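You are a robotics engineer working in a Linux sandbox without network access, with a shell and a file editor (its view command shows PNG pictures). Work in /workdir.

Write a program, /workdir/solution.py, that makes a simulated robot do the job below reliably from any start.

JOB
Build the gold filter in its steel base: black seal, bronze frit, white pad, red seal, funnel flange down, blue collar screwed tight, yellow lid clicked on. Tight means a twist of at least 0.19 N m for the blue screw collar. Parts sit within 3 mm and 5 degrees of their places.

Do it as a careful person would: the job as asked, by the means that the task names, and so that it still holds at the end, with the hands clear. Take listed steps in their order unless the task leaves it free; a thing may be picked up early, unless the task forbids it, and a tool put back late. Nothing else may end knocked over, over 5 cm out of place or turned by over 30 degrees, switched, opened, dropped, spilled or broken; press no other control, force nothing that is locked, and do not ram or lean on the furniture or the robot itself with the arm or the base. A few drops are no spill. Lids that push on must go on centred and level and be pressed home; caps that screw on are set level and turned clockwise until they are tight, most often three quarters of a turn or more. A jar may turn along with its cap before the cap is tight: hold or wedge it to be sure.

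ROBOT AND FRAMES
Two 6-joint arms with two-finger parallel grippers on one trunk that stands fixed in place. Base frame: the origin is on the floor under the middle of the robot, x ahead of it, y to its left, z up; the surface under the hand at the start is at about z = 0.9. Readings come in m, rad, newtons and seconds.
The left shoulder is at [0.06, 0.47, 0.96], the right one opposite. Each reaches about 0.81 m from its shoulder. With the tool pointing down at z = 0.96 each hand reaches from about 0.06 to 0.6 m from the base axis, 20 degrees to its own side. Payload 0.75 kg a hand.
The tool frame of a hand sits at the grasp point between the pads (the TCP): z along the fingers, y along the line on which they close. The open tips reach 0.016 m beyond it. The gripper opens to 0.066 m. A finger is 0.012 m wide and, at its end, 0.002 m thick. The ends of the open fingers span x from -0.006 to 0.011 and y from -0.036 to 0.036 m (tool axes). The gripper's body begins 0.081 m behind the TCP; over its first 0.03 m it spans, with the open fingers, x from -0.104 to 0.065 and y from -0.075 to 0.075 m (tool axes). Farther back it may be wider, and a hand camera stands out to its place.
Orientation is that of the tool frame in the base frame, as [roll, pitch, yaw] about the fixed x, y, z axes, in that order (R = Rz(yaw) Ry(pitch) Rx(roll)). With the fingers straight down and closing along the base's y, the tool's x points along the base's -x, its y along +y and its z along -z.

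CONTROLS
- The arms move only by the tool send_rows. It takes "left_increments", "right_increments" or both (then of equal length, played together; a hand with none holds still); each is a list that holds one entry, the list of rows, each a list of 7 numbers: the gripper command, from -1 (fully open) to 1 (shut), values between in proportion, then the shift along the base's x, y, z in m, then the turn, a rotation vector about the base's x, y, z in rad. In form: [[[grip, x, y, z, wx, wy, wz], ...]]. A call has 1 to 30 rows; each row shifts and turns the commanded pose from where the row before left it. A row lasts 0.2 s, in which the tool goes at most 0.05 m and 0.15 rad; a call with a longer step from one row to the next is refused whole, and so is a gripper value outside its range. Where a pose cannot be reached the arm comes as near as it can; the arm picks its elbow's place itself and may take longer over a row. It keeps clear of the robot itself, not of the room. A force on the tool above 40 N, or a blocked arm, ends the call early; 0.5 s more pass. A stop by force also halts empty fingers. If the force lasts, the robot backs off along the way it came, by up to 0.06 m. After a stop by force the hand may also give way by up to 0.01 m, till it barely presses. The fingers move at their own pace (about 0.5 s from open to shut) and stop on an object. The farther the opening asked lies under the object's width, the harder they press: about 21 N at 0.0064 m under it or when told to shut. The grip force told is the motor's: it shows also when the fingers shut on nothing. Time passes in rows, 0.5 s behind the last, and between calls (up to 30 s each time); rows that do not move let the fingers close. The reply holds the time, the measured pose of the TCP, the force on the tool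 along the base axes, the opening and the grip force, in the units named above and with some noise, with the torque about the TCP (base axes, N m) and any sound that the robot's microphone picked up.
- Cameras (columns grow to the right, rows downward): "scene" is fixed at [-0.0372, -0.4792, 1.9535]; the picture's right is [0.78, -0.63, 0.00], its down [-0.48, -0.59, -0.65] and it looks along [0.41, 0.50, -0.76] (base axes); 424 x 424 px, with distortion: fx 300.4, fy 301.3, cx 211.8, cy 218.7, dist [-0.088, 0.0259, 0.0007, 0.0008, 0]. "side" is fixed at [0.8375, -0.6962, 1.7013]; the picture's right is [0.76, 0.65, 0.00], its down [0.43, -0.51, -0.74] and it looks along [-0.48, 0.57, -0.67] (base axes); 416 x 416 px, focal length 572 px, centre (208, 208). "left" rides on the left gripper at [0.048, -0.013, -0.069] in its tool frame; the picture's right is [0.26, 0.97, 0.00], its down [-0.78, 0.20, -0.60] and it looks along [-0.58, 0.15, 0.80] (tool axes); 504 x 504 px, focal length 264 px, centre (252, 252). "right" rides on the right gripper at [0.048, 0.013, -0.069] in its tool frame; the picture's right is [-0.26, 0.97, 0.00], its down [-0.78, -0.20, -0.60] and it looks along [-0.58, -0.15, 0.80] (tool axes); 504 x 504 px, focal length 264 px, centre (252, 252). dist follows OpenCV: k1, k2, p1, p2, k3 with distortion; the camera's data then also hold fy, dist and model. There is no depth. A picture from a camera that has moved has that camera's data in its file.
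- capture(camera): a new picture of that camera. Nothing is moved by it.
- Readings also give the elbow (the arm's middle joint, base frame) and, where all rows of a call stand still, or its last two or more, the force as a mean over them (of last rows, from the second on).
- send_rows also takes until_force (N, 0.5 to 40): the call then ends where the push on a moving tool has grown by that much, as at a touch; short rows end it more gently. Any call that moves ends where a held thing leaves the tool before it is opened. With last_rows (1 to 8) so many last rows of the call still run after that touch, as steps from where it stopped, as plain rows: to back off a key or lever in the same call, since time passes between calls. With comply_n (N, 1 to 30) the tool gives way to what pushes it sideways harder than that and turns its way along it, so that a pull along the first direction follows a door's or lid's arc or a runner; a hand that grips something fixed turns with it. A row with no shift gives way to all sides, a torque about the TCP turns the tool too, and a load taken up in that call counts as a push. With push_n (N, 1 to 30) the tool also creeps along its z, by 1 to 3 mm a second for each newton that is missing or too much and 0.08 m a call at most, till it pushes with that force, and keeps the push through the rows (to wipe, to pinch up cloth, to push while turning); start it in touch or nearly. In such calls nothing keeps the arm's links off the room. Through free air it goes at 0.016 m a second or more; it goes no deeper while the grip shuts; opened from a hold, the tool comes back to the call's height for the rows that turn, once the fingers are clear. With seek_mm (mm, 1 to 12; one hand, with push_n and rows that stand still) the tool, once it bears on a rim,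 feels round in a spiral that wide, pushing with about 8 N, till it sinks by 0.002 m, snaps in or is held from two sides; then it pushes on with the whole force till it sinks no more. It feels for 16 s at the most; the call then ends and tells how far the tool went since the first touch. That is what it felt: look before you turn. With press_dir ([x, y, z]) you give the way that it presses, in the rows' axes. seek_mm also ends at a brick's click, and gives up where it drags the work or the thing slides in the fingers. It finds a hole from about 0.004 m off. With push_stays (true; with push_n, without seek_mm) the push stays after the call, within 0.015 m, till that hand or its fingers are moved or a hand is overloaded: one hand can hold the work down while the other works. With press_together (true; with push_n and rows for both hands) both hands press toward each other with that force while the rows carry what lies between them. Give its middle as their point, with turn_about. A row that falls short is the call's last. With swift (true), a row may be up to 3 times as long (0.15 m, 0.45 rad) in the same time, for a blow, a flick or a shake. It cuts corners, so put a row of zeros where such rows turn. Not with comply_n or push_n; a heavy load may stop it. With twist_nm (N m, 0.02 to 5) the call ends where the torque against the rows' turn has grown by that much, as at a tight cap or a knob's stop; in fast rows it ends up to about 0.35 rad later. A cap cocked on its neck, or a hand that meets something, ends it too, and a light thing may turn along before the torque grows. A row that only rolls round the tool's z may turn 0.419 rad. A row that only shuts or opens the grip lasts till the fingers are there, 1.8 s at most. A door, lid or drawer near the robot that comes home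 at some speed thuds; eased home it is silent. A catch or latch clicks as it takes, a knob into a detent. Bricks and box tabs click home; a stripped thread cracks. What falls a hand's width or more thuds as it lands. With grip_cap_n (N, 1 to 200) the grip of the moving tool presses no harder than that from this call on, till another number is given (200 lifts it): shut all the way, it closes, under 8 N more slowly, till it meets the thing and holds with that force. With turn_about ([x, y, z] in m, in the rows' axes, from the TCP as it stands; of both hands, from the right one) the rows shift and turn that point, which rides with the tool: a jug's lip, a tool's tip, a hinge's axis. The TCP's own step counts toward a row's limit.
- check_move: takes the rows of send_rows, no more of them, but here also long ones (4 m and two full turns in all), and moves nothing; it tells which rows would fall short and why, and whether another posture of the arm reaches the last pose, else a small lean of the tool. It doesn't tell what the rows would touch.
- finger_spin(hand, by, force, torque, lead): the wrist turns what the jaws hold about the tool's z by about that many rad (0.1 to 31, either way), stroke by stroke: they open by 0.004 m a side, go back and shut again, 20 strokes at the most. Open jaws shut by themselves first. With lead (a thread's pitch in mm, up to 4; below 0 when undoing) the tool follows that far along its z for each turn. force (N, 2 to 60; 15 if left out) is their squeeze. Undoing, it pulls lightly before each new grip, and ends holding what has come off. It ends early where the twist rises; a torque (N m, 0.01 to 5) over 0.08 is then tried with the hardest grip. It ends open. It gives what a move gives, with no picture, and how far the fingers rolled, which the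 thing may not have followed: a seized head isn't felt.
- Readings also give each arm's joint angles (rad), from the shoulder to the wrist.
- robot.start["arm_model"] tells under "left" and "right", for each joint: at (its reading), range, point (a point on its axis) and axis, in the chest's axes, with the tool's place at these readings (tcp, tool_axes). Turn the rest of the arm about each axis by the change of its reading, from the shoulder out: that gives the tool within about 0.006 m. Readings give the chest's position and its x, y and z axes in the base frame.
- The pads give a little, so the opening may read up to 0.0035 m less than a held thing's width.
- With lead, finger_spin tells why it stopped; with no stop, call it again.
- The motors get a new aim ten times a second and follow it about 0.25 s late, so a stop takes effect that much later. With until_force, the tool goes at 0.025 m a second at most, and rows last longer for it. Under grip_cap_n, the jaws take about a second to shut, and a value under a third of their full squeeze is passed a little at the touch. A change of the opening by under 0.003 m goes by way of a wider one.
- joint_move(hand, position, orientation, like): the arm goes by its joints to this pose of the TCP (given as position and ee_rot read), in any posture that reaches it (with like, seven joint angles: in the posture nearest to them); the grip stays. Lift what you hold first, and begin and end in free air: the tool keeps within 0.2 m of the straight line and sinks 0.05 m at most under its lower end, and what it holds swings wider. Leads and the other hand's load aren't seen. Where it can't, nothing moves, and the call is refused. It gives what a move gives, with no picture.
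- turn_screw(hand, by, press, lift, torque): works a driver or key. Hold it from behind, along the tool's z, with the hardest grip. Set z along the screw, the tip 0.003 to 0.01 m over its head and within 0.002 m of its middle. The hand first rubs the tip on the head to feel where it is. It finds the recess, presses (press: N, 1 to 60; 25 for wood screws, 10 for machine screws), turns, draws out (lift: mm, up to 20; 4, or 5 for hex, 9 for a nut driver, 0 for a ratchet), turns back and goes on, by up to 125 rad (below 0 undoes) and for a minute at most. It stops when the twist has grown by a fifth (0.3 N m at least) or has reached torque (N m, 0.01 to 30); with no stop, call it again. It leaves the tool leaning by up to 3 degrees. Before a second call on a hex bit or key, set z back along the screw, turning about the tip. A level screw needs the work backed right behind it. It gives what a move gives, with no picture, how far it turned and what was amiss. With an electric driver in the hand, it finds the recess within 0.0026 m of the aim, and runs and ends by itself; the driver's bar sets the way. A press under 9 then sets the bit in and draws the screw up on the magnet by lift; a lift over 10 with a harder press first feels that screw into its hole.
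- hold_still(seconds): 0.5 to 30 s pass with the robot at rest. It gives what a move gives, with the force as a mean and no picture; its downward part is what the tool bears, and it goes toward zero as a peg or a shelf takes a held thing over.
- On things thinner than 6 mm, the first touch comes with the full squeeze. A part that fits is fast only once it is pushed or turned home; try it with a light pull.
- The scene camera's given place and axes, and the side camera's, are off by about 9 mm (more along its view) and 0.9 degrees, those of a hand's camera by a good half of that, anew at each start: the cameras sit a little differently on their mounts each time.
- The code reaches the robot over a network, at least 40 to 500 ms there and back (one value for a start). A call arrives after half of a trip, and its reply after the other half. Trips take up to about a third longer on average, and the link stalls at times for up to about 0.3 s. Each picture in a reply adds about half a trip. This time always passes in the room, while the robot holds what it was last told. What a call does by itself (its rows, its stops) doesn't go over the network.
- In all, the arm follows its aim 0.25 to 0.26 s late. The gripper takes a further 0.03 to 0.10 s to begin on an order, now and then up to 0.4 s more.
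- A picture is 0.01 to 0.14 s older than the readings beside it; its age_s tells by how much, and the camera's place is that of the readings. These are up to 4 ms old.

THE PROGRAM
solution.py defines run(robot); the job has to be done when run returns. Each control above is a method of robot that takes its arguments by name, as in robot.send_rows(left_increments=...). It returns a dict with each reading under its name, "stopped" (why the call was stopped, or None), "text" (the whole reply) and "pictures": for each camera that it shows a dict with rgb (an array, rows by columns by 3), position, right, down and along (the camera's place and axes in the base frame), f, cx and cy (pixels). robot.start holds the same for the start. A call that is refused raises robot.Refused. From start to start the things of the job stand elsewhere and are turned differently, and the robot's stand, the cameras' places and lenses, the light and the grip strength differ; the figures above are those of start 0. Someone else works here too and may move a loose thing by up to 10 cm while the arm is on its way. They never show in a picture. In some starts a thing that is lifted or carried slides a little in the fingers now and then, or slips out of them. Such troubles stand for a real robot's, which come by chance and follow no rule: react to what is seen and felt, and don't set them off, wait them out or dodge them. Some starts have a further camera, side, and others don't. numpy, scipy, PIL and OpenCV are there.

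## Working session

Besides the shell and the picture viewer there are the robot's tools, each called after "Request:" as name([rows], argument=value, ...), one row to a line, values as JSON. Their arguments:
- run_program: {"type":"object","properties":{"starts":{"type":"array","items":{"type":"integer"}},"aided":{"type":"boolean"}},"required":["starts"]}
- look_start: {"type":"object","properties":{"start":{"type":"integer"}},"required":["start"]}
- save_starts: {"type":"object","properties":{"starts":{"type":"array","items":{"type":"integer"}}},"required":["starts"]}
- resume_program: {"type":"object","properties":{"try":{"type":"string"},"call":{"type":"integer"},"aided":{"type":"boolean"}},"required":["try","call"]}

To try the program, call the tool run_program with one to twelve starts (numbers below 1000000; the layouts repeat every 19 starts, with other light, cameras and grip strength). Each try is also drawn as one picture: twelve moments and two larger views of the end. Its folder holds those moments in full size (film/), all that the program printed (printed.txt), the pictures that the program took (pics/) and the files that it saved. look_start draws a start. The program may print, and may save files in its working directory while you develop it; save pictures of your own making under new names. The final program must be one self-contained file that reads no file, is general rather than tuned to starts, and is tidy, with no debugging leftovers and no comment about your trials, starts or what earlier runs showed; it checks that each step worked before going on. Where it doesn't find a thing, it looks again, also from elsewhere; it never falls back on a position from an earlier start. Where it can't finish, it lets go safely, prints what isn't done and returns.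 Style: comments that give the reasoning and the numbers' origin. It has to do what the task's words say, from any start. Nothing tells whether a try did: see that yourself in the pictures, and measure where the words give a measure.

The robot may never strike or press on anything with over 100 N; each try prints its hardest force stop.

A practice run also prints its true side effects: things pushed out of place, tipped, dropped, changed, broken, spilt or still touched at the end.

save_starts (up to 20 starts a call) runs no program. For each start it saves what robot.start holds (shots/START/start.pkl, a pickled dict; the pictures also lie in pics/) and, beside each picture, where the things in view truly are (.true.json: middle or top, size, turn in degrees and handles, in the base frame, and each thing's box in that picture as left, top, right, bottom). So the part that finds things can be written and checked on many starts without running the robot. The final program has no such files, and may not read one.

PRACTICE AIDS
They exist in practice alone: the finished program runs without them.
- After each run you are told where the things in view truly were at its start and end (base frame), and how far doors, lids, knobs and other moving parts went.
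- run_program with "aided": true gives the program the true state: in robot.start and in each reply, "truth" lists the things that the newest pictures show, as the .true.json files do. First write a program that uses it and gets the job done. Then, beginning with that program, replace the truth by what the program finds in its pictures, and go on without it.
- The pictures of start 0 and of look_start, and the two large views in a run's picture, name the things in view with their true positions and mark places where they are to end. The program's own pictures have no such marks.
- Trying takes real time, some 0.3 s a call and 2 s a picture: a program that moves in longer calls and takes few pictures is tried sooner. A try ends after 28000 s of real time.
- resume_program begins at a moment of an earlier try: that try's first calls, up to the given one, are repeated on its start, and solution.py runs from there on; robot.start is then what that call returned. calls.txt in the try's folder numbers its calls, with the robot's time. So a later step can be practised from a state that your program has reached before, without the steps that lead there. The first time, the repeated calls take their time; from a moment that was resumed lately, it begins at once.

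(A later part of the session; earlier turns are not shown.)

Request:
run_program(starts=[10,13,16], aided=true)

```text
start 10: the program ran to its end; ended at 267 s after 166 calls; force stops 0; side effects: none; picture: runs/029_start10/film.png
truly, at the start (base frame, m): steel filter base middle [0.341, -0.081, 0.93], turned -80.0 degrees; black seal middle [0.365, 0.062, 0.916], turned -97.0 degrees; bronze frit middle [0.436, 0.053, 0.917], turned -97.0 degrees; white filter pad middle [0.374, 0.134, 0.916], turned -97.0 degrees; red seal middle [0.446, 0.124, 0.916], turned -97.0 degrees; clear filter funnel middle [0.281, -0.21, 0.93], turned -19.0 degrees; blue screw collar middle [0.312, -0.305, 0.91], turned 135.0 degrees; yellow funnel lid middle [0.41, -0.193, 0.906], turned -63.0 degrees; disc rest middle [0.405, 0.093, 0.907], turned -97.0 degrees; hood light switch middle [0.459, 0.25, 1.3], turned to 14.0 degrees (shut -14.0, open 14.0); waste bottle cap middle [0.665, 0.015, 1.064], turned -90.0 degrees; memory module middle [0.612, -0.345, 0.905], turned -85.0 degrees; waste bottle middle [0.665, 0.015, 0.986], turned -90.0 degrees; wash bottle middle [0.676, 0.125, 1.005], turned -30.0 degrees; intake tray middle [0.645, -0.35, 0.916], turned -86.0 degrees; memory module middle [0.646, -0.352, 0.905], turned -87.0 degrees
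truly, at the end (base frame, m): steel filter base middle [0.341, -0.081, 0.93], turned -80.0 degrees; bronze frit middle [0.33, -0.083, 0.949], turned -117.0 degrees; white filter pad middle [0.33, -0.084, 0.952], turned -113.0 degrees; red seal middle [0.33, -0.084, 0.955], turned -172.0 degrees; clear filter funnel middle [0.281, -0.21, 0.93], turned -19.0 degrees; blue screw collar middle [0.312, -0.305, 0.91], turned 135.0 degrees; yellow funnel lid middle [0.41, -0.193, 0.906], turned -63.0 degrees; hood light switch middle [0.459, 0.25, 1.3], turned to 14.0 degrees (shut -14.0, open 14.0); disc rest middle [0.406, 0.093, 0.907], turned -98.0 degrees
truly, parts that move: hood light switch turns from -14 (shut) to 14 (open) degrees: 14 at the start, 14 to 14 on the way, 14 at the end; left waste cupboard door turns from 0 (shut) to 108 (open) degrees: 0 at the start, 0 to 0 on the way, 0 at the end
post [0.475 0.201]
DROP bronze frit [-1.4  2.3 66. ]
WELL bronze frit L21 21.2 0.84 ('TRUE', array([-1.,  1., 54.]), 26)
bronze frit: the left arm does not reach [ 0.336 -0.083  0.965]; trying again
DROP white pad [-3.7  2.2 65.9]
DROP red seal [ 1.7  3.9 68.6]
WELL red seal L42 14.2 0.92 ('TRUE', array([ 1.,  3., 57.]), 14)
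cpu 11

start 13: the program ran to its end; ended at 224 s after 156 calls; force stops 0; side effects: none; picture: runs/029_start13/film.png
truly, at the start (base frame, m): steel filter base middle [0.451, -0.103, 0.93], turned 156.0 degrees; black seal middle [0.281, 0.071, 0.916], turned -105.0 degrees; bronze frit middle [0.35, 0.052, 0.917], turned -105.0 degrees; white filter pad middle [0.3, 0.141, 0.916], turned -105.0 degrees; red seal middle [0.369, 0.122, 0.916], turned -105.0 degrees; clear filter funnel middle [0.298, -0.07, 0.93], turned 96.0 degrees; blue screw collar middle [0.407, -0.326, 0.91], turned 178.0 degrees; yellow funnel lid middle [0.472, 0.029, 0.906], turned -74.0 degrees; disc rest middle [0.325, 0.097, 0.907], turned -105.0 degrees; waste bottle cap middle [0.665, 0.015, 1.064], turned -90.0 degrees; waste bottle middle [0.665, 0.015, 0.986], turned -90.0 degrees; wash bottle middle [0.676, 0.124, 1.005], turned -30.0 degrees
truly, at the end (base frame, m): steel filter base middle [0.451, -0.103, 0.93], turned 156.0 degrees; bronze frit middle [0.456, -0.093, 0.949], turned -124.0 degrees; white filter pad middle [0.455, -0.093, 0.952], turned -133.0 degrees; red seal middle [0.456, -0.093, 0.955], turned -124.0 degrees; clear filter funnel middle [0.298, -0.07, 0.93], turned 96.0 degrees; blue screw collar middle [0.407, -0.326, 0.91], turned 178.0 degrees; yellow funnel lid middle [0.472, 0.029, 0.906], turned -74.0 degrees; disc rest middle [0.325, 0.097, 0.907], turned -105.0 degrees; memory module middle [0.612, -0.345, 0.905], turned -85.0 degrees
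truly, parts that move: left waste cupboard door turns from 0 (shut) to 108 (open) degrees: 0 at the start, 0 to 0 on the way, 0 at the end
post [0.487 0.189]
DROP bronze frit [ 0.6 -3.4 68.8]
DROP white pad [-0.4  4.1 66.7]
DROP red seal [-1.5 -2.  72.5]
WELL red seal L43 10.4 0.87 ('TRUE', array([-1., -1., 56.]), 11)
WELL red seal L45 6.0 0.96 ('TRUE', array([ 2., -0., 53.]), 0)
cpu 16

start 16: the program ran to its end; ended at 292 s after 176 calls; force stops 0; side effects: none; picture: runs/029_start16/film.png
truly, at the start (base frame, m): steel filter base middle [0.469, -0.046, 0.93], turned 96.0 degrees; black seal middle [0.365, 0.063, 0.916], turned -89.0 degrees; bronze frit middle [0.437, 0.064, 0.917], turned -89.0 degrees; white filter pad middle [0.364, 0.135, 0.916], turned -89.0 degrees; red seal middle [0.436, 0.136, 0.916], turned -89.0 degrees; clear filter funnel middle [0.355, -0.034, 0.93], turned -145.0 degrees; blue screw collar middle [0.475, -0.177, 0.91], turned 59.0 degrees; yellow funnel lid middle [0.346, -0.188, 0.906], turned 115.0 degrees; disc rest middle [0.401, 0.099, 0.907], turned -89.0 degrees; hood light switch middle [0.509, 0.3, 1.3], turned to 14.0 degrees (shut -14.0, open 14.0); waste bottle cap middle [0.715, 0.065, 1.064], turned -90.0 degrees
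truly, at the end (base frame, m): steel filter base middle [0.469, -0.046, 0.93], turned 96.0 degrees; black seal middle [0.479, -0.044, 0.945], turned -105.0 degrees; bronze frit middle [0.48, -0.044, 0.949], turned -93.0 degrees; white filter pad middle [0.48, -0.044, 0.952], turned -91.0 degrees; red seal middle [0.48, -0.045, 0.955], turned -99.0 degrees; clear filter funnel middle [0.355, -0.034, 0.93], turned -145.0 degrees; blue screw collar middle [0.475, -0.177, 0.91], turned 59.0 degrees; yellow funnel lid middle [0.346, -0.188, 0.906], turned 115.0 degrees; hood light switch middle [0.509, 0.3, 1.3], turned to 14.0 degrees (shut -14.0, open 14.0); disc rest middle [0.401, 0.099, 0.907], turned -89.0 degrees
truly, parts that move: hood light switch turns from -14 (shut) to 14 (open) degrees: 14 at the start, 14 to 14 on the way, 14 at the end; left waste cupboard door turns from 0 (shut) to 108 (open) degrees: 0 at the start, 0 to 0 on the way, 0 at the end
post [0.514 0.255]
DROP bronze frit [ 3.  -0.8 65.9]
DROP white pad [-4.7  0.9 69.9]
DROP red seal [-0.1 -4.3 68.8]
WELL red seal L44 13.4 0.93 ('TRUE', array([-1., -3., 57.]), 13)
cpu 12
```

```bash
cd /workdir && wc -l src/*.py && cat src/a_head.py src/b_shapes.py
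```

```text
   59 src/a_head.py
   84 src/b_shapes.py
  368 src/c_vision.py
  235 src/d_arm.py
  170 src/e_world.py
  300 src/f_job.py
  409 src/g_steps.py
 1625 total
"""Assemble the gold filter in its steel base with two soft-jointed arms.

The joint readings put the hand millimetres and degrees from where it is, and the discs
have under a millimetre of play in the well. So all is steered by the hand cameras: every
part is a body of revolution whose outline is fitted to the picture, and one Kalman filter
turns these fits into the places of the parts and the errors of the joints.
"""
import copy

import cv2
import numpy as np
from scipy.spatial.transform import Rotation

MM = 0.001
DEG = np.pi / 180
BENCH = 0.9                      # height of the bench, from the task's description
UP = np.array([0.0, 0.0, 1.0])


class Trouble(Exception):
    """A step failed in a way that trying again does not mend."""


class Setback(Exception):
    """A step failed, but the part can be looked for and the step begun anew."""


def rot(vector):
    return cv2.Rodrigues(np.asarray(vector, float))[0]


def rotvec(R):
    return Rotation.from_matrix(R).as_rotvec()


def unit(v):
    return v / np.linalg.norm(v, axis=-1, keepdims=True)


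def flat(v):
    """Length of the level part of a vector."""
    return float(np.hypot(v[0], v[1]))


def swing(a, b):
    """Rotation vector of the shortest turn from direction a to direction b."""
    cross = np.cross(a, b)
    sine = np.linalg.norm(cross)
    return cross * (np.arctan2(sine, a @ b) / max(sine, 1e-12))


def angle(a, b):
    return float(np.linalg.norm(swing(a, b)))


def tool_axes(heading, tilt):
    """Fingers down, then tilted about their closing line to point along the heading."""
    return rot(UP * heading) @ rot([0, -tilt, 0]) @ np.diag([-1.0, 1.0, -1.0])


# ---------------------------------------------------------------- the parts

NEAR, FAR, ALL = 1, -1, 0        # which half of a circle, seen from the camera
OUTLINE, HOLE, CREASE = 1, -1, 0  # the part lies inside an edge, outside it, or on both sides


class Shape:
    """A body of revolution, given in mm from the middle of its underside.

    rings: circular edges (radius, height, half, kind); walls: upright outlines (radius, from, to);
    solids: hollow cylinders that hide things (bore, radius, from, to); face: a circle on its top side.
    Colours are (lightness, red - green, yellow - blue) in log units, less those of the bench:
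    colour holds their lower and upper bounds on the face, tint the way in which the part
    stands out from whatever is behind it.
    """

    def __init__(self, radius, height, rings, walls, solids, face, colour, tint, clear=False):
        self.radius, self.height = radius * MM, height * MM
        self.rings = [(r * MM, z * MM, half, kind) for r, z, half, kind in rings]
        self.walls = np.array(walls, float) * MM
        self.solids = np.array(solids, float) * MM
        self.face = np.array(face, float) * MM
        self.colour = np.array(colour, float)
        self.tint, self.clear = tint, clear
        self.held = self
        # The edge strength that makes a candidate: steel and clear plastic show fainter edges.
        self.likeness = 0.6 if height > 30 else 0.88

    def carrying(self, other, height):
        """This shape, partly hidden by another one that sits on its axis at this height."""
        laden = copy.copy(self)
        laden.solids = np.vstack([self.solids, other.solids + (0, 0, height, height)])
        return laden


def disc(radius, height, bore, colour, tint):
    rings = [(radius, height, FAR, OUTLINE), (radius, 0, NEAR, OUTLINE)]
    creases = [(radius, height, NEAR, CREASE)]
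    if bore:
        rings += [(bore, height, NEAR, HOLE), (bore, 0, FAR, HOLE)]
        creases += [(bore, height, FAR, CREASE)]
    body = ([], [(bore, radius, 0, height)], (16 if bore else 12, height), colour)
    shape = Shape(radius, height, rings, *body, tint)
    # From as near as in the fingers, the edges of its top side show too, and must not be taken for the outline.
    shape.held = Shape(radius, height, rings + creases, *body, tint)
    # The well's wall mirrors a disc that lies in it, so there its edges are sought without regard to its tint.
    shape.sunk = Shape(radius, height, rings, *body, None)
    return shape


# The edges as they show in close views from several sides (light parts look a little larger than dark ones).
SHAPES = {
    "black seal": disc(18.28, 3, 13.35, [(-1.6, -0.5), (-0.2, 0.08), (-0.4, -0.05)], (-1.2, 0, 0)),
    "bronze frit": disc(18.57, 4, 0, [(-1.1, -0.2), (0.16, 0.4), (0.3, 0.85)], (-0.2, 0.7, 0.7)),
    "white pad": disc(18.72, 2, 0, [(0.08, 0.8), (-0.18, 0.04), (-0.4, -0.06)], (2.0, 0, 0)),
    "red seal": disc(18.28, 3, 13.35, [(-1.0, 0.0), (0.45, 1.2), (0.0, 0.65)], (0, 1.4, 0)),
    "base": Shape(50, 60,
                  [(49.25, 24, FAR, CREASE), (49.35, 24.4, NEAR, CREASE), (50, 2.5, NEAR, CREASE),
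                   (23.1, 28, NEAR, CREASE), (22.65, 60.2, FAR, CREASE), (20.7, 60, NEAR, CREASE),
                   (19.25, 58.6, ALL, CREASE), (19.25, 44.1, FAR, CREASE), (3.9, 44.1, ALL, CREASE)],
                  [(50, 4, 21), (23.1, 30, 43)],
                  [(0, 49, 0, 24), (0, 22.9, 0, 44), (19.25, 22.8, 44, 58.5), (20.6, 22.5, 58, 60)],
                  (42, 24), [(-0.7, 0.6), (-0.15, 0.02), (-0.35, -0.09)], None),
    "funnel": Shape(22.5, 60,
                    [(19.9, 60, FAR, OUTLINE), (20, 59.8, NEAR, CREASE), (16.95, 60, ALL, CREASE),
                     (22.5, 8.3, FAR, OUTLINE), (22.5, 4.9, NEAR, OUTLINE),
                     (14.6, 8.9, NEAR, HOLE), (14.6, 4.5, FAR, HOLE)],
                    [(20, 25, 57)], [(0, 20, 4, 60)],
                    (18.5, 8), [(-0.4, 0.3), (-0.15, 0.02), (-0.3, -0.09)], (0, -3, -8), clear=True),
    "collar": Shape(28.5, 20,
                    [(28.15, 20, FAR, OUTLINE), (20.55, 20, NEAR, HOLE), (20.55, 20, FAR, CREASE),
                     (28.5, 0.45, NEAR, OUTLINE), (23.7, 0.45, FAR, HOLE)],
                    [(28.9, 3, 14)], [(23.9, 28.1, 1, 16.1), (20.55, 28.1, 16.1, 20)],
                    (24, 20), [(-1.2, 0.2), (-0.6, 0.0), (-1.6, -0.5)], (0, 0, -1.0)),
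    "lid": Shape(23.5, 12,
                 [(23.35, 12, FAR, OUTLINE), (23.35, 12, NEAR, CREASE), (23.4, 0.5, NEAR, OUTLINE)],
                 [(23.5, 2, 9)], [(0, 23.3, 1, 12)],
                 (14, 12), [(-0.5, 0.3), (-0.1, 0.19), (0.35, 1.7)], (0, 0, 1.0)),
}
DISCS = ("black seal", "bronze frit", "white pad", "red seal")
COLOURFUL = ("collar", "red seal", "bronze frit", "lid")
PEDESTAL = 15 * MM               # the discs lie on posts of this height
```

```bash
cd /workdir && cat src/c_vision.py
```

```text
# ---------------------------------------------------------------- pictures

FEATURES = np.array([[1 / 3, 1, 0.5], [1 / 3, -1, 0.5], [1 / 3, 0, -1]], np.float32)
WAYS = 16                        # edge directions told apart in the coarse search


def log_colour(rgb):
    # The 8 keeps the grain of dark pixels from passing for colour.
    return np.log(np.maximum(rgb, 0) + 8) @ FEATURES


class Picture:
    """One picture of a hand camera, with the joints and the opening at which it was taken."""

    def __init__(self, data, joints, opening):
        self.joints, self.opening = joints, opening
        self.f = data["f"]
        self.centre = np.array([data["cx"], data["cy"]]) - 0.5
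        self.rgb = cv2.GaussianBlur(data["rgb"].astype(np.float32), (0, 0), 0.7)
        self.size = self.rgb.shape[0]
        self.colour = log_colour(cv2.GaussianBlur(self.rgb, (0, 0), 0.8))
        self.slope = [cv2.Sobel(self.colour, -1, *d) / 8 for d in ((1, 0), (0, 1))]
        steps = self.contrast(self.rgb[:, 2:] - self.rgb[:, :-2]) / 2
        self.grain = max(float(np.median(steps)), 0.3)
        self.free = np.ones((self.size, self.size), np.uint8)
        self.eye, self.axes = np.zeros(3), np.eye(3)
        self.maps = {}

    @staticmethod
    def contrast(step):
        # Colour counts more than lightness: it has less grain, and shadows do not change it.
        return np.linalg.norm((step @ FEATURES) * np.float32([1, 1.2, 1.5]), axis=-1)

    def project(self, points):
        local = (points - self.eye) @ self.axes
        return local[..., :2] / np.maximum(local[..., 2:], 1e-3) * self.f + self.centre

    def rays(self, pixels):
        xy = (np.asarray(pixels, float) - self.centre) / self.f
        return unit(np.concatenate([xy, np.ones_like(xy[..., :1])], -1) @ self.axes.T)

    def shows(self, pixels):
        """Which pixels lie in the picture and clear of the fingers."""
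        inside = (pixels.min(-1) > 3) & (pixels.max(-1) < self.size - 4)
        at = np.clip(pixels, 0, self.size - 1).round().astype(int)
        return inside & (self.free[at[..., 1], at[..., 0]] > 0)

    def colour_at(self, pixels):
        at = np.clip(pixels, 0, self.size - 1).round().astype(int)
        return self.colour[at[..., 1], at[..., 0]]

    def nearest_edges(self, pixels, normals, reach, signs, tint, lenience=0.0):
        """For each point, how far along its normal the likeliest edge lies, and whether there is one.

        An edge across which the tint changes the wrong way counts by the lenience (0 to 1).
        """
        t = np.arange(-np.ceil(reach) - 1, np.ceil(reach) + 1.1, 0.5)
        across = (pixels[:, None] + normals[:, None] * t[:, None]).astype(np.float32)
        along = (normals[:, None, ::-1] * [-1, 1]).astype(np.float32)
        profile = sum(cv2.remap(self.rgb, across + k * along, None, cv2.INTER_CUBIC,
                                borderMode=cv2.BORDER_REPLICATE) for k in (-1.5, -0.5, 0.5, 1.5)) / 4
        slope = self.contrast(profile[:, 2:] - profile[:, :-2])
        before, here, after = slope[:, :-2], slope[:, 1:-1], slope[:, 2:]
        peak = (here >= before) & (here > after) & (here > 2 * self.grain) & (abs(t[2:-2]) <= reach)
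        merit = peak * np.minimum(here, 15) * np.exp(-(t[2:-2] / reach) ** 2)
        if tint is not None:
            tinted = log_colour(profile) @ np.float32(tint)
            merit *= np.where((tinted[:, :-4] - tinted[:, 4:]) * signs[:, None] >= 0, 1, lenience)
        best = (np.arange(len(pixels)), merit.argmax(1))
        bend = np.minimum(before - 2 * here + after, -1e-6)[best]
        offset = t[2:-2][best[1]] + 0.25 * (before - after)[best] / bend
        found = merit[best] > 0
        return np.where(found, offset, 0), found

    def edge_map(self, way, tint):
        """Between -1 and 1: how much each pixel is an edge facing this way. Clutter averages to 0."""
        key = (way if tint else way % (WAYS // 2), tint)
        if key not in self.maps:
            c, s = np.cos(2 * np.pi * way / WAYS).item(), np.sin(2 * np.pi * way / WAYS).item()
            du, dv = self.slope
            if tint:
                strength = -((du * c + dv * s) @ np.float32(tint)) / 0.12
            else:
                weight = np.float32([1, 4, 4])
                strength = (np.sqrt((du * c + dv * s) ** 2 @ weight) - np.sqrt((dv * c - du * s) ** 2 @ weight)) / 0.035
            self.maps[key] = np.pad(np.clip(strength, -1, 1) * self.free, self.size // 4)
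        return self.maps[key]


def covered(points, eye, solids):
    """Which points these hollow cylinders hide from the eye (all in their frame)."""
    margin = -0.3 * MM           # so that a surface does not hide the edges that lie on it
    ray = points - eye
    rise = np.where(abs(ray[:, 2]) < 1e-9, 1e-9, ray[:, 2])
    closest = -(ray[:, :2] @ eye[:2]) / np.maximum((ray[:, :2] ** 2).sum(1), 1e-12)
    hidden = np.zeros(len(points), bool)

    def radius(t):
        return np.linalg.norm(eye[:2] + ray[:, :2] * t[:, None], axis=1)

    for bore, outer, low, high in solids:
        a, b = (low - margin - eye[2]) / rise, (high + margin - eye[2]) / rise
        enter, leave = np.maximum(np.minimum(a, b), 0), np.minimum(np.maximum(a, b), 1)
        hidden |= ((enter < leave) & (radius(np.clip(closest, enter, leave)) < outer + margin)
                   & (np.maximum(radius(enter), radius(leave)) > (bore - margin if bore else -1)))
    return hidden


class Outline:
    """The edge points of a shape at a pose that the picture should show.

    change holds how far each moves along its normal, in pixels, for a shift of the shape
    and for a tilt about its own x and y. others are the (shape, place, axes) that may hide it.
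    """

    def __init__(self, picture, shape, place, axes, others=(), spacing=3.0):
        eye = (picture.eye - place) @ axes
        facing = np.arctan2(eye[1], eye[0])
        per_metre = picture.f / np.linalg.norm(eye) / spacing
        parts = []
        for r, z, half, kind in shape.rings:
            side = np.arccos(min(r / max(flat(eye), 1e-6), 1))
            first, span = {NEAR: (-side, 2 * side), FAR: (side, 2 * (np.pi - side)), ALL: (0, 2 * np.pi)}[half]
            count = int(min(r * span * per_metre, 10 * span))
            parts.append((facing + first + span * (np.arange(count) + 0.5) / max(count, 1), r, z, 0, kind))
        for r, low, high in shape.walls:
            side = np.arccos(min(r / max(flat(eye), 1e-6), 1))
            count = int(min((high - low) * per_metre * np.sin(side) * flat(eye) / np.linalg.norm(eye), 20))
            for turn in (-side, side):
                parts.append((np.full(count, facing + turn), r, np.linspace(low, high, count), 1, OUTLINE))
        table = np.vstack([np.stack(np.broadcast_arrays(*part, k), 1) for k, part in enumerate(parts)])
        turn, r, z, upright, kind, group = table.T
        outward = np.stack([np.cos(turn), np.sin(turn), 0 * turn], 1)
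        local = outward * r[:, None] + UP * z[:, None]
        tangent = np.where(upright[:, None] > 0, UP, np.cross(UP, outward)) @ axes.T
        arms = local @ axes.T
        points = place + arms

        # The plane through the eye and the edge gives the edge's normal in the picture.
        plane = np.cross(points - picture.eye, tangent)
        plane *= np.where((plane * (outward @ axes.T)).sum(1) < 0, -1, 1)[:, None]
        plane /= np.maximum(np.linalg.norm(plane @ picture.axes[:, :2], axis=1), 1e-12)[:, None]
        depth = (points - picture.eye) @ picture.axes[:, 2]
        shift = plane * (picture.f / np.maximum(depth, 1e-3))[:, None]
        pixels = picture.project(points)

        keep = depth > 0.02
        if not shape.clear:
            keep &= ~covered(local, eye, shape.solids)
        self.whole = int(keep.sum())
        keep &= picture.shows(pixels)
        for other, at, turned in others:
            keep &= ~covered((points - at) @ turned, (picture.eye - at) @ turned, other.solids)
        self.pixels = pixels[keep]
        self.normals = (plane @ picture.axes[:, :2])[keep]
        self.change = np.hstack([shift, np.cross(arms, shift) @ axes[:, :2]])[keep]
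        self.signs = kind[keep] * (shape.tint is not None)
        self.groups = group[keep].astype(int)


def search(picture, shape, place, axes, across, along, others=(), in_view=0.0):
    """Slide the outline over the picture (across, in pixels) and along the line of sight (in m).

    Returns the best mean edge strength and the place that gave it.
    """
    middle = axes[:, 2] * shape.height / 2
    sight = place + middle - picture.eye
    distance = np.linalg.norm(sight)
    step = distance ** 2 / (picture.f * max(shape.radius, shape.height / 2))   # one pixel of size
    steps = int(along / step + 0.5)
    w, pad = int(np.ceil(across)), picture.size // 4
    best = (-1.0, place)
    for k in range(-steps, steps + 1):
        scale = 1 + k * step / distance
        line = Outline(picture, shape, picture.eye + sight * scale - middle, axes, others)
        if len(line.pixels) < max(12, in_view * line.whole):
            continue
        ways = np.round(np.arctan2(line.normals[:, 1], line.normals[:, 0]) / (2 * np.pi) * WAYS).astype(int)
        total = np.zeros((2 * w + 1, 2 * w + 1), np.float32)
        for (u, v), way, sign in zip(line.pixels.round().astype(int) + pad, ways, line.signs):
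            way = (way + (WAYS // 2 if sign < 0 else 0)) % WAYS
            total += picture.edge_map(way, shape.tint if sign else None)[v - w:v + w + 1, u - w:u + w + 1]
        v, u = np.unravel_index(total.argmax(), total.shape)
        score = total[v, u] / len(line.pixels)
        if score > best[0]:
            ray = picture.rays(picture.project(place + middle) + (u - w, v - w))
            best = (float(score), picture.eye + ray * distance * scale - middle)
    return best


def tilted(axes, tilt):
    return axes @ rot([tilt[0], tilt[1], 0])


def robust_step(change, offsets, prior, pull, scale):
    """Least squares with a prior, in which stray edges lose their say (Cauchy weights)."""
    step = np.zeros(change.shape[1])
    for _ in range(4):
        weight = 1 / (1 + ((offsets - change @ step) / scale) ** 2) / max(scale, 0.6) ** 2
        information = change.T @ (change * weight[:, None]) + prior
        step = np.linalg.solve(information, change.T @ (weight * offsets) - prior @ pull)
    return step, information


class Fit:
    """Refines a pose on the picture's edges, from a start near it and under a prior about (place, axes).

    Gives the correction (shift, tilt), its covariance, the share of the outline that is in view,
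    and the support: the share of that which lies on an edge.
    """

    def __init__(self, picture, shape, place, axes, covariance, start, others, lenience):
        self.correction, self.covariance = np.array(start, float), covariance
        self.support = self.in_view = self.surprise = 0.0
        # Blur and shading move each edge as a whole by some 0.3 pixels: that is estimated along.
        edges = len(shape.rings) + 2 * len(shape.walls)
        prior = np.eye(5 + edges) / 0.3 ** 2
        prior[:5, :5] = np.linalg.inv(covariance)
        for reach in (3.5, 3, 2, 2, 1.5):
            self.place, self.axes = place + self.correction[:3], tilted(axes, self.correction[3:])
            line = Outline(picture, shape, self.place, self.axes, others)
            if len(line.pixels) < 12:
                return
            offsets, found = picture.nearest_edges(line.pixels, line.normals, reach, line.signs, shape.tint, lenience)
            change = np.hstack([line.change, np.eye(edges)[line.groups]])
            step, information = robust_step(change[found], offsets[found], prior,
                                            np.r_[self.correction, np.zeros(edges)], reach / 3)
            self.correction += step[:5]
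        self.place, self.axes = place + self.correction[:3], tilted(axes, self.correction[3:])
        self.covariance = np.linalg.inv(information)[:5, :5]
        self.in_view = len(found) / line.whole
        self.support = float(np.mean(found & (abs(offsets - line.change @ step[:5]) < 0.9)))
        self.surprise = float(np.sqrt(self.correction @ prior[:5, :5] @ self.correction))


def face_colour(picture, shape, place, axes, others=()):
    """The median colour of a shape's top side, or None if too little of it is in view."""
    turn = np.linspace(0, 2 * np.pi, 40, endpoint=False)
    points = place + np.stack([np.cos(turn), np.sin(turn), 0 * turn], 1) @ axes.T * shape.face[0] + axes[:, 2] * shape.face[1]
    pixels = picture.project(points)
    keep = picture.shows(pixels)
    for other, at, turned in others:
        keep &= ~covered((points - at) @ turned, (picture.eye - at) @ turned, other.solids)
    return np.median(picture.colour_at(pixels[keep]), 0) if keep.sum() >= 8 else None


def find_bench(picture):
    """The bench's colour and the area that it spans: the convex hull of the large beige patches."""
    colours = picture.colour[::4, ::4][picture.free[::4, ::4] > 0]
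    colours = colours[colours[:, 0] > np.percentile(colours[:, 0], 35)]
    colours = colours[colours[:, 2] < np.median(colours[:, 2]) + 0.45]           # not the lid or the frit
    bench = np.median(colours[colours[:, 2] > np.percentile(colours[:, 2], 90) - 0.08], 0)
    beige = np.all(abs(picture.colour - bench) < (0.45, 0.06, 0.08), -1) * picture.free
    beige = cv2.morphologyEx(beige, cv2.MORPH_OPEN, np.ones((9, 9), np.uint8))
    _, labels, stats, _ = cv2.connectedComponentsWithStats(beige)
    large = np.flatnonzero(stats[1:, cv2.CC_STAT_AREA] > 1500) + 1
    area = np.zeros_like(beige)
    if len(large):
        cv2.fillConvexPoly(area, cv2.convexHull(cv2.findNonZero(np.isin(labels, large).astype(np.uint8))), 1)
    return bench, area


def find_post(picture):
    """The near corner of the hood's left post: it stands out by 0.07 m where the dark worktop behind the bench ends."""
    ground = np.stack(np.mgrid[0.35:0.75:0.003, -0.15:0.55:0.003], -1)
    pixels = picture.project(np.insert(ground, 2, BENCH, -1))
    dark = picture.shows(pixels) & (picture.colour_at(pixels)[..., 0] < find_bench(picture)[0][0] - 0.75)
    dark = cv2.morphologyEx(dark.astype(np.uint8), cv2.MORPH_OPEN, np.ones((7, 7), np.uint8))
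    count, labels, stats, _ = cv2.connectedComponentsWithStats(dark)
    if count < 2:
        return None
    worktop = ground[labels == stats[1:, cv2.CC_STAT_AREA].argmax() + 1]
    return worktop[(worktop @ (-1, 1)).argmax()] - (0.07, 0)


def in_range(colour, shape):
    return np.all((colour > shape.colour[:, 0]) & (colour < shape.colour[:, 1]), -1)


def candidates(picture, shape, level):
    """Places on the bench, at about this level, where a shape's outline and colour show: best first."""
    bench, area = find_bench(picture)
    coloured = in_range(picture.colour - bench, shape) * picture.free * area
    tile = 36
    found = []
    for v in range(tile // 2, picture.size, tile):
        for u in range(tile // 2, picture.size, tile):
            ray = picture.rays((u, v))
            if ray[2] > -0.4:
                continue
            distance = (level + shape.height / 2 - picture.eye[2]) / ray[2]
            size = shape.radius * picture.f / distance
            w = int(size) + tile // 2
            if coloured[max(v - w, 0):v + w, max(u - w, 0):u + w].sum() < 0.4 * size ** 2:
                continue
            # An arm that has seen nothing yet may misjudge the distance by a tenth.
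            score, place = search(picture, shape, picture.eye + ray * distance - UP * shape.height / 2, np.eye(3),
                                  tile // 2 + 1, 0.1 * distance, in_view=0.5)
            if score > 0.6 * shape.likeness:
                score, place = search(picture, shape, place, np.eye(3), 3, 0.04 * distance, in_view=0.7)
                colour = face_colour(picture, shape, place, np.eye(3))
                foot = np.clip(picture.project(place), 0, picture.size - 1).astype(int)
                if score > shape.likeness and colour is not None and in_range(colour - bench, shape) and area[foot[1], foot[0]]:
                    found.append((score, place))
    return [place for _, place in sorted(found, key=lambda item: -item[0])]


# ---------------------------------------------------------------- the fingers in the picture

def finger_points(corners, side, opening):
    """Points of one finger (mm; y counts from its inner face) in the tool frame."""
    points = np.array(corners, float) * MM
    points[:, 1] = side * (points[:, 1] + opening / 2)
    return points


# Corners of a finger in the tool frame, fitted to its edges at six openings.
TIP_NEAR, TIP_OUTER, TIP_FAR = (8.4, 0, 16), (8.4, 1.7, 16), (-1.4, 0, 15.7)
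ROOT_FAR, ROOT_OUTER = (-14.25, 3.55, -20), (15.5, 17.75, -20)
FINGER_HULL = [TIP_NEAR, TIP_OUTER, TIP_FAR, (-1.4, 2, 16), ROOT_OUTER, (17, 0, -20),
               (-30, 6, -62), (-30, 38, -62), (26, 40, -55), (26, 0, -55)]


def mask_fingers(picture, mount):
    """Marks the pixels that the fingers may cover."""
    picture.eye, picture.axes = mount
    for side in (1, -1):
        hull = cv2.convexHull(picture.project(finger_points(FINGER_HULL, side, picture.opening)).round().astype(np.int32))
        cv2.fillConvexPoly(picture.free, hull, 0)
    picture.free = cv2.erode(picture.free, np.ones((7, 7), np.uint8))


def fit_mount(pictures, eye, axes):
    """The camera's true place and axes in the tool frame, from the edges of the open fingers in its pictures."""
    picture = pictures[0]
    points, lines = [], []
    for side in (1, -1):
        inside = finger_points([(2, 6, -10)], side, picture.opening)[0]
        for a, b, count in ((TIP_NEAR, TIP_FAR, 8), (TIP_FAR, ROOT_FAR, 24), (TIP_OUTER, ROOT_OUTER, 24)):
            a, b = finger_points([a, b], side, picture.opening)
            points += list(np.linspace(a, b, count + 2)[1:-1])
            lines += [(b - a) * np.sign(np.cross(a - eye, b - a) @ (a - inside))] * count
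    points = np.array(points)

    def edges(moved):
        picture.eye, picture.axes = eye + moved[:3], rot(moved[3:]) @ axes
        rays = points - picture.eye
        plane = np.cross(rays, lines)
        plane /= np.linalg.norm(plane @ picture.axes[:, :2], axis=1)[:, None]
        shift = plane * (picture.f / (rays @ picture.axes[:, 2]))[:, None]
        return picture.project(points), plane @ picture.axes[:, :2], -np.hstack([shift, np.cross(rays, shift)])

    # Try every offset up to 18 mm for the one that has dark fingers inside the edges and light outside.
    normals = edges(np.zeros(6))[1]
    grid = np.mgrid[-18:18.1:1.5, -18:18.1:1.5, -18:18.1:1.5].reshape(3, -1).T * MM
    pixels = picture.project(points - grid[:, None])
    score = sum(np.clip(p.colour_at(pixels + 4 * normals)[..., 0] - p.colour_at(pixels - 4 * normals)[..., 0], -1, 1).sum(1)
                for p in pictures)
    moved = np.r_[grid[score.argmax()], 0, 0, 0]
    prior = np.diag(np.repeat([1 / (5 * MM), 1 / (0.35 * DEG)], 3) ** 2)    # the mount's scatter
    for reach in (7, 6, 4, 3, 2, 2, 1.5):
        pixels, normals, change = edges(moved)
        offsets, found = map(np.concatenate, zip(*(
            p.nearest_edges(pixels, normals, reach, np.ones(len(pixels)), (-1, 0, 0)) for p in pictures)))
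        moved += robust_step(np.tile(change, (len(pictures), 1))[found], offsets[found], prior, moved, reach / 3)[0]
    return eye + moved[:3], rot(moved[3:]) @ axes
```

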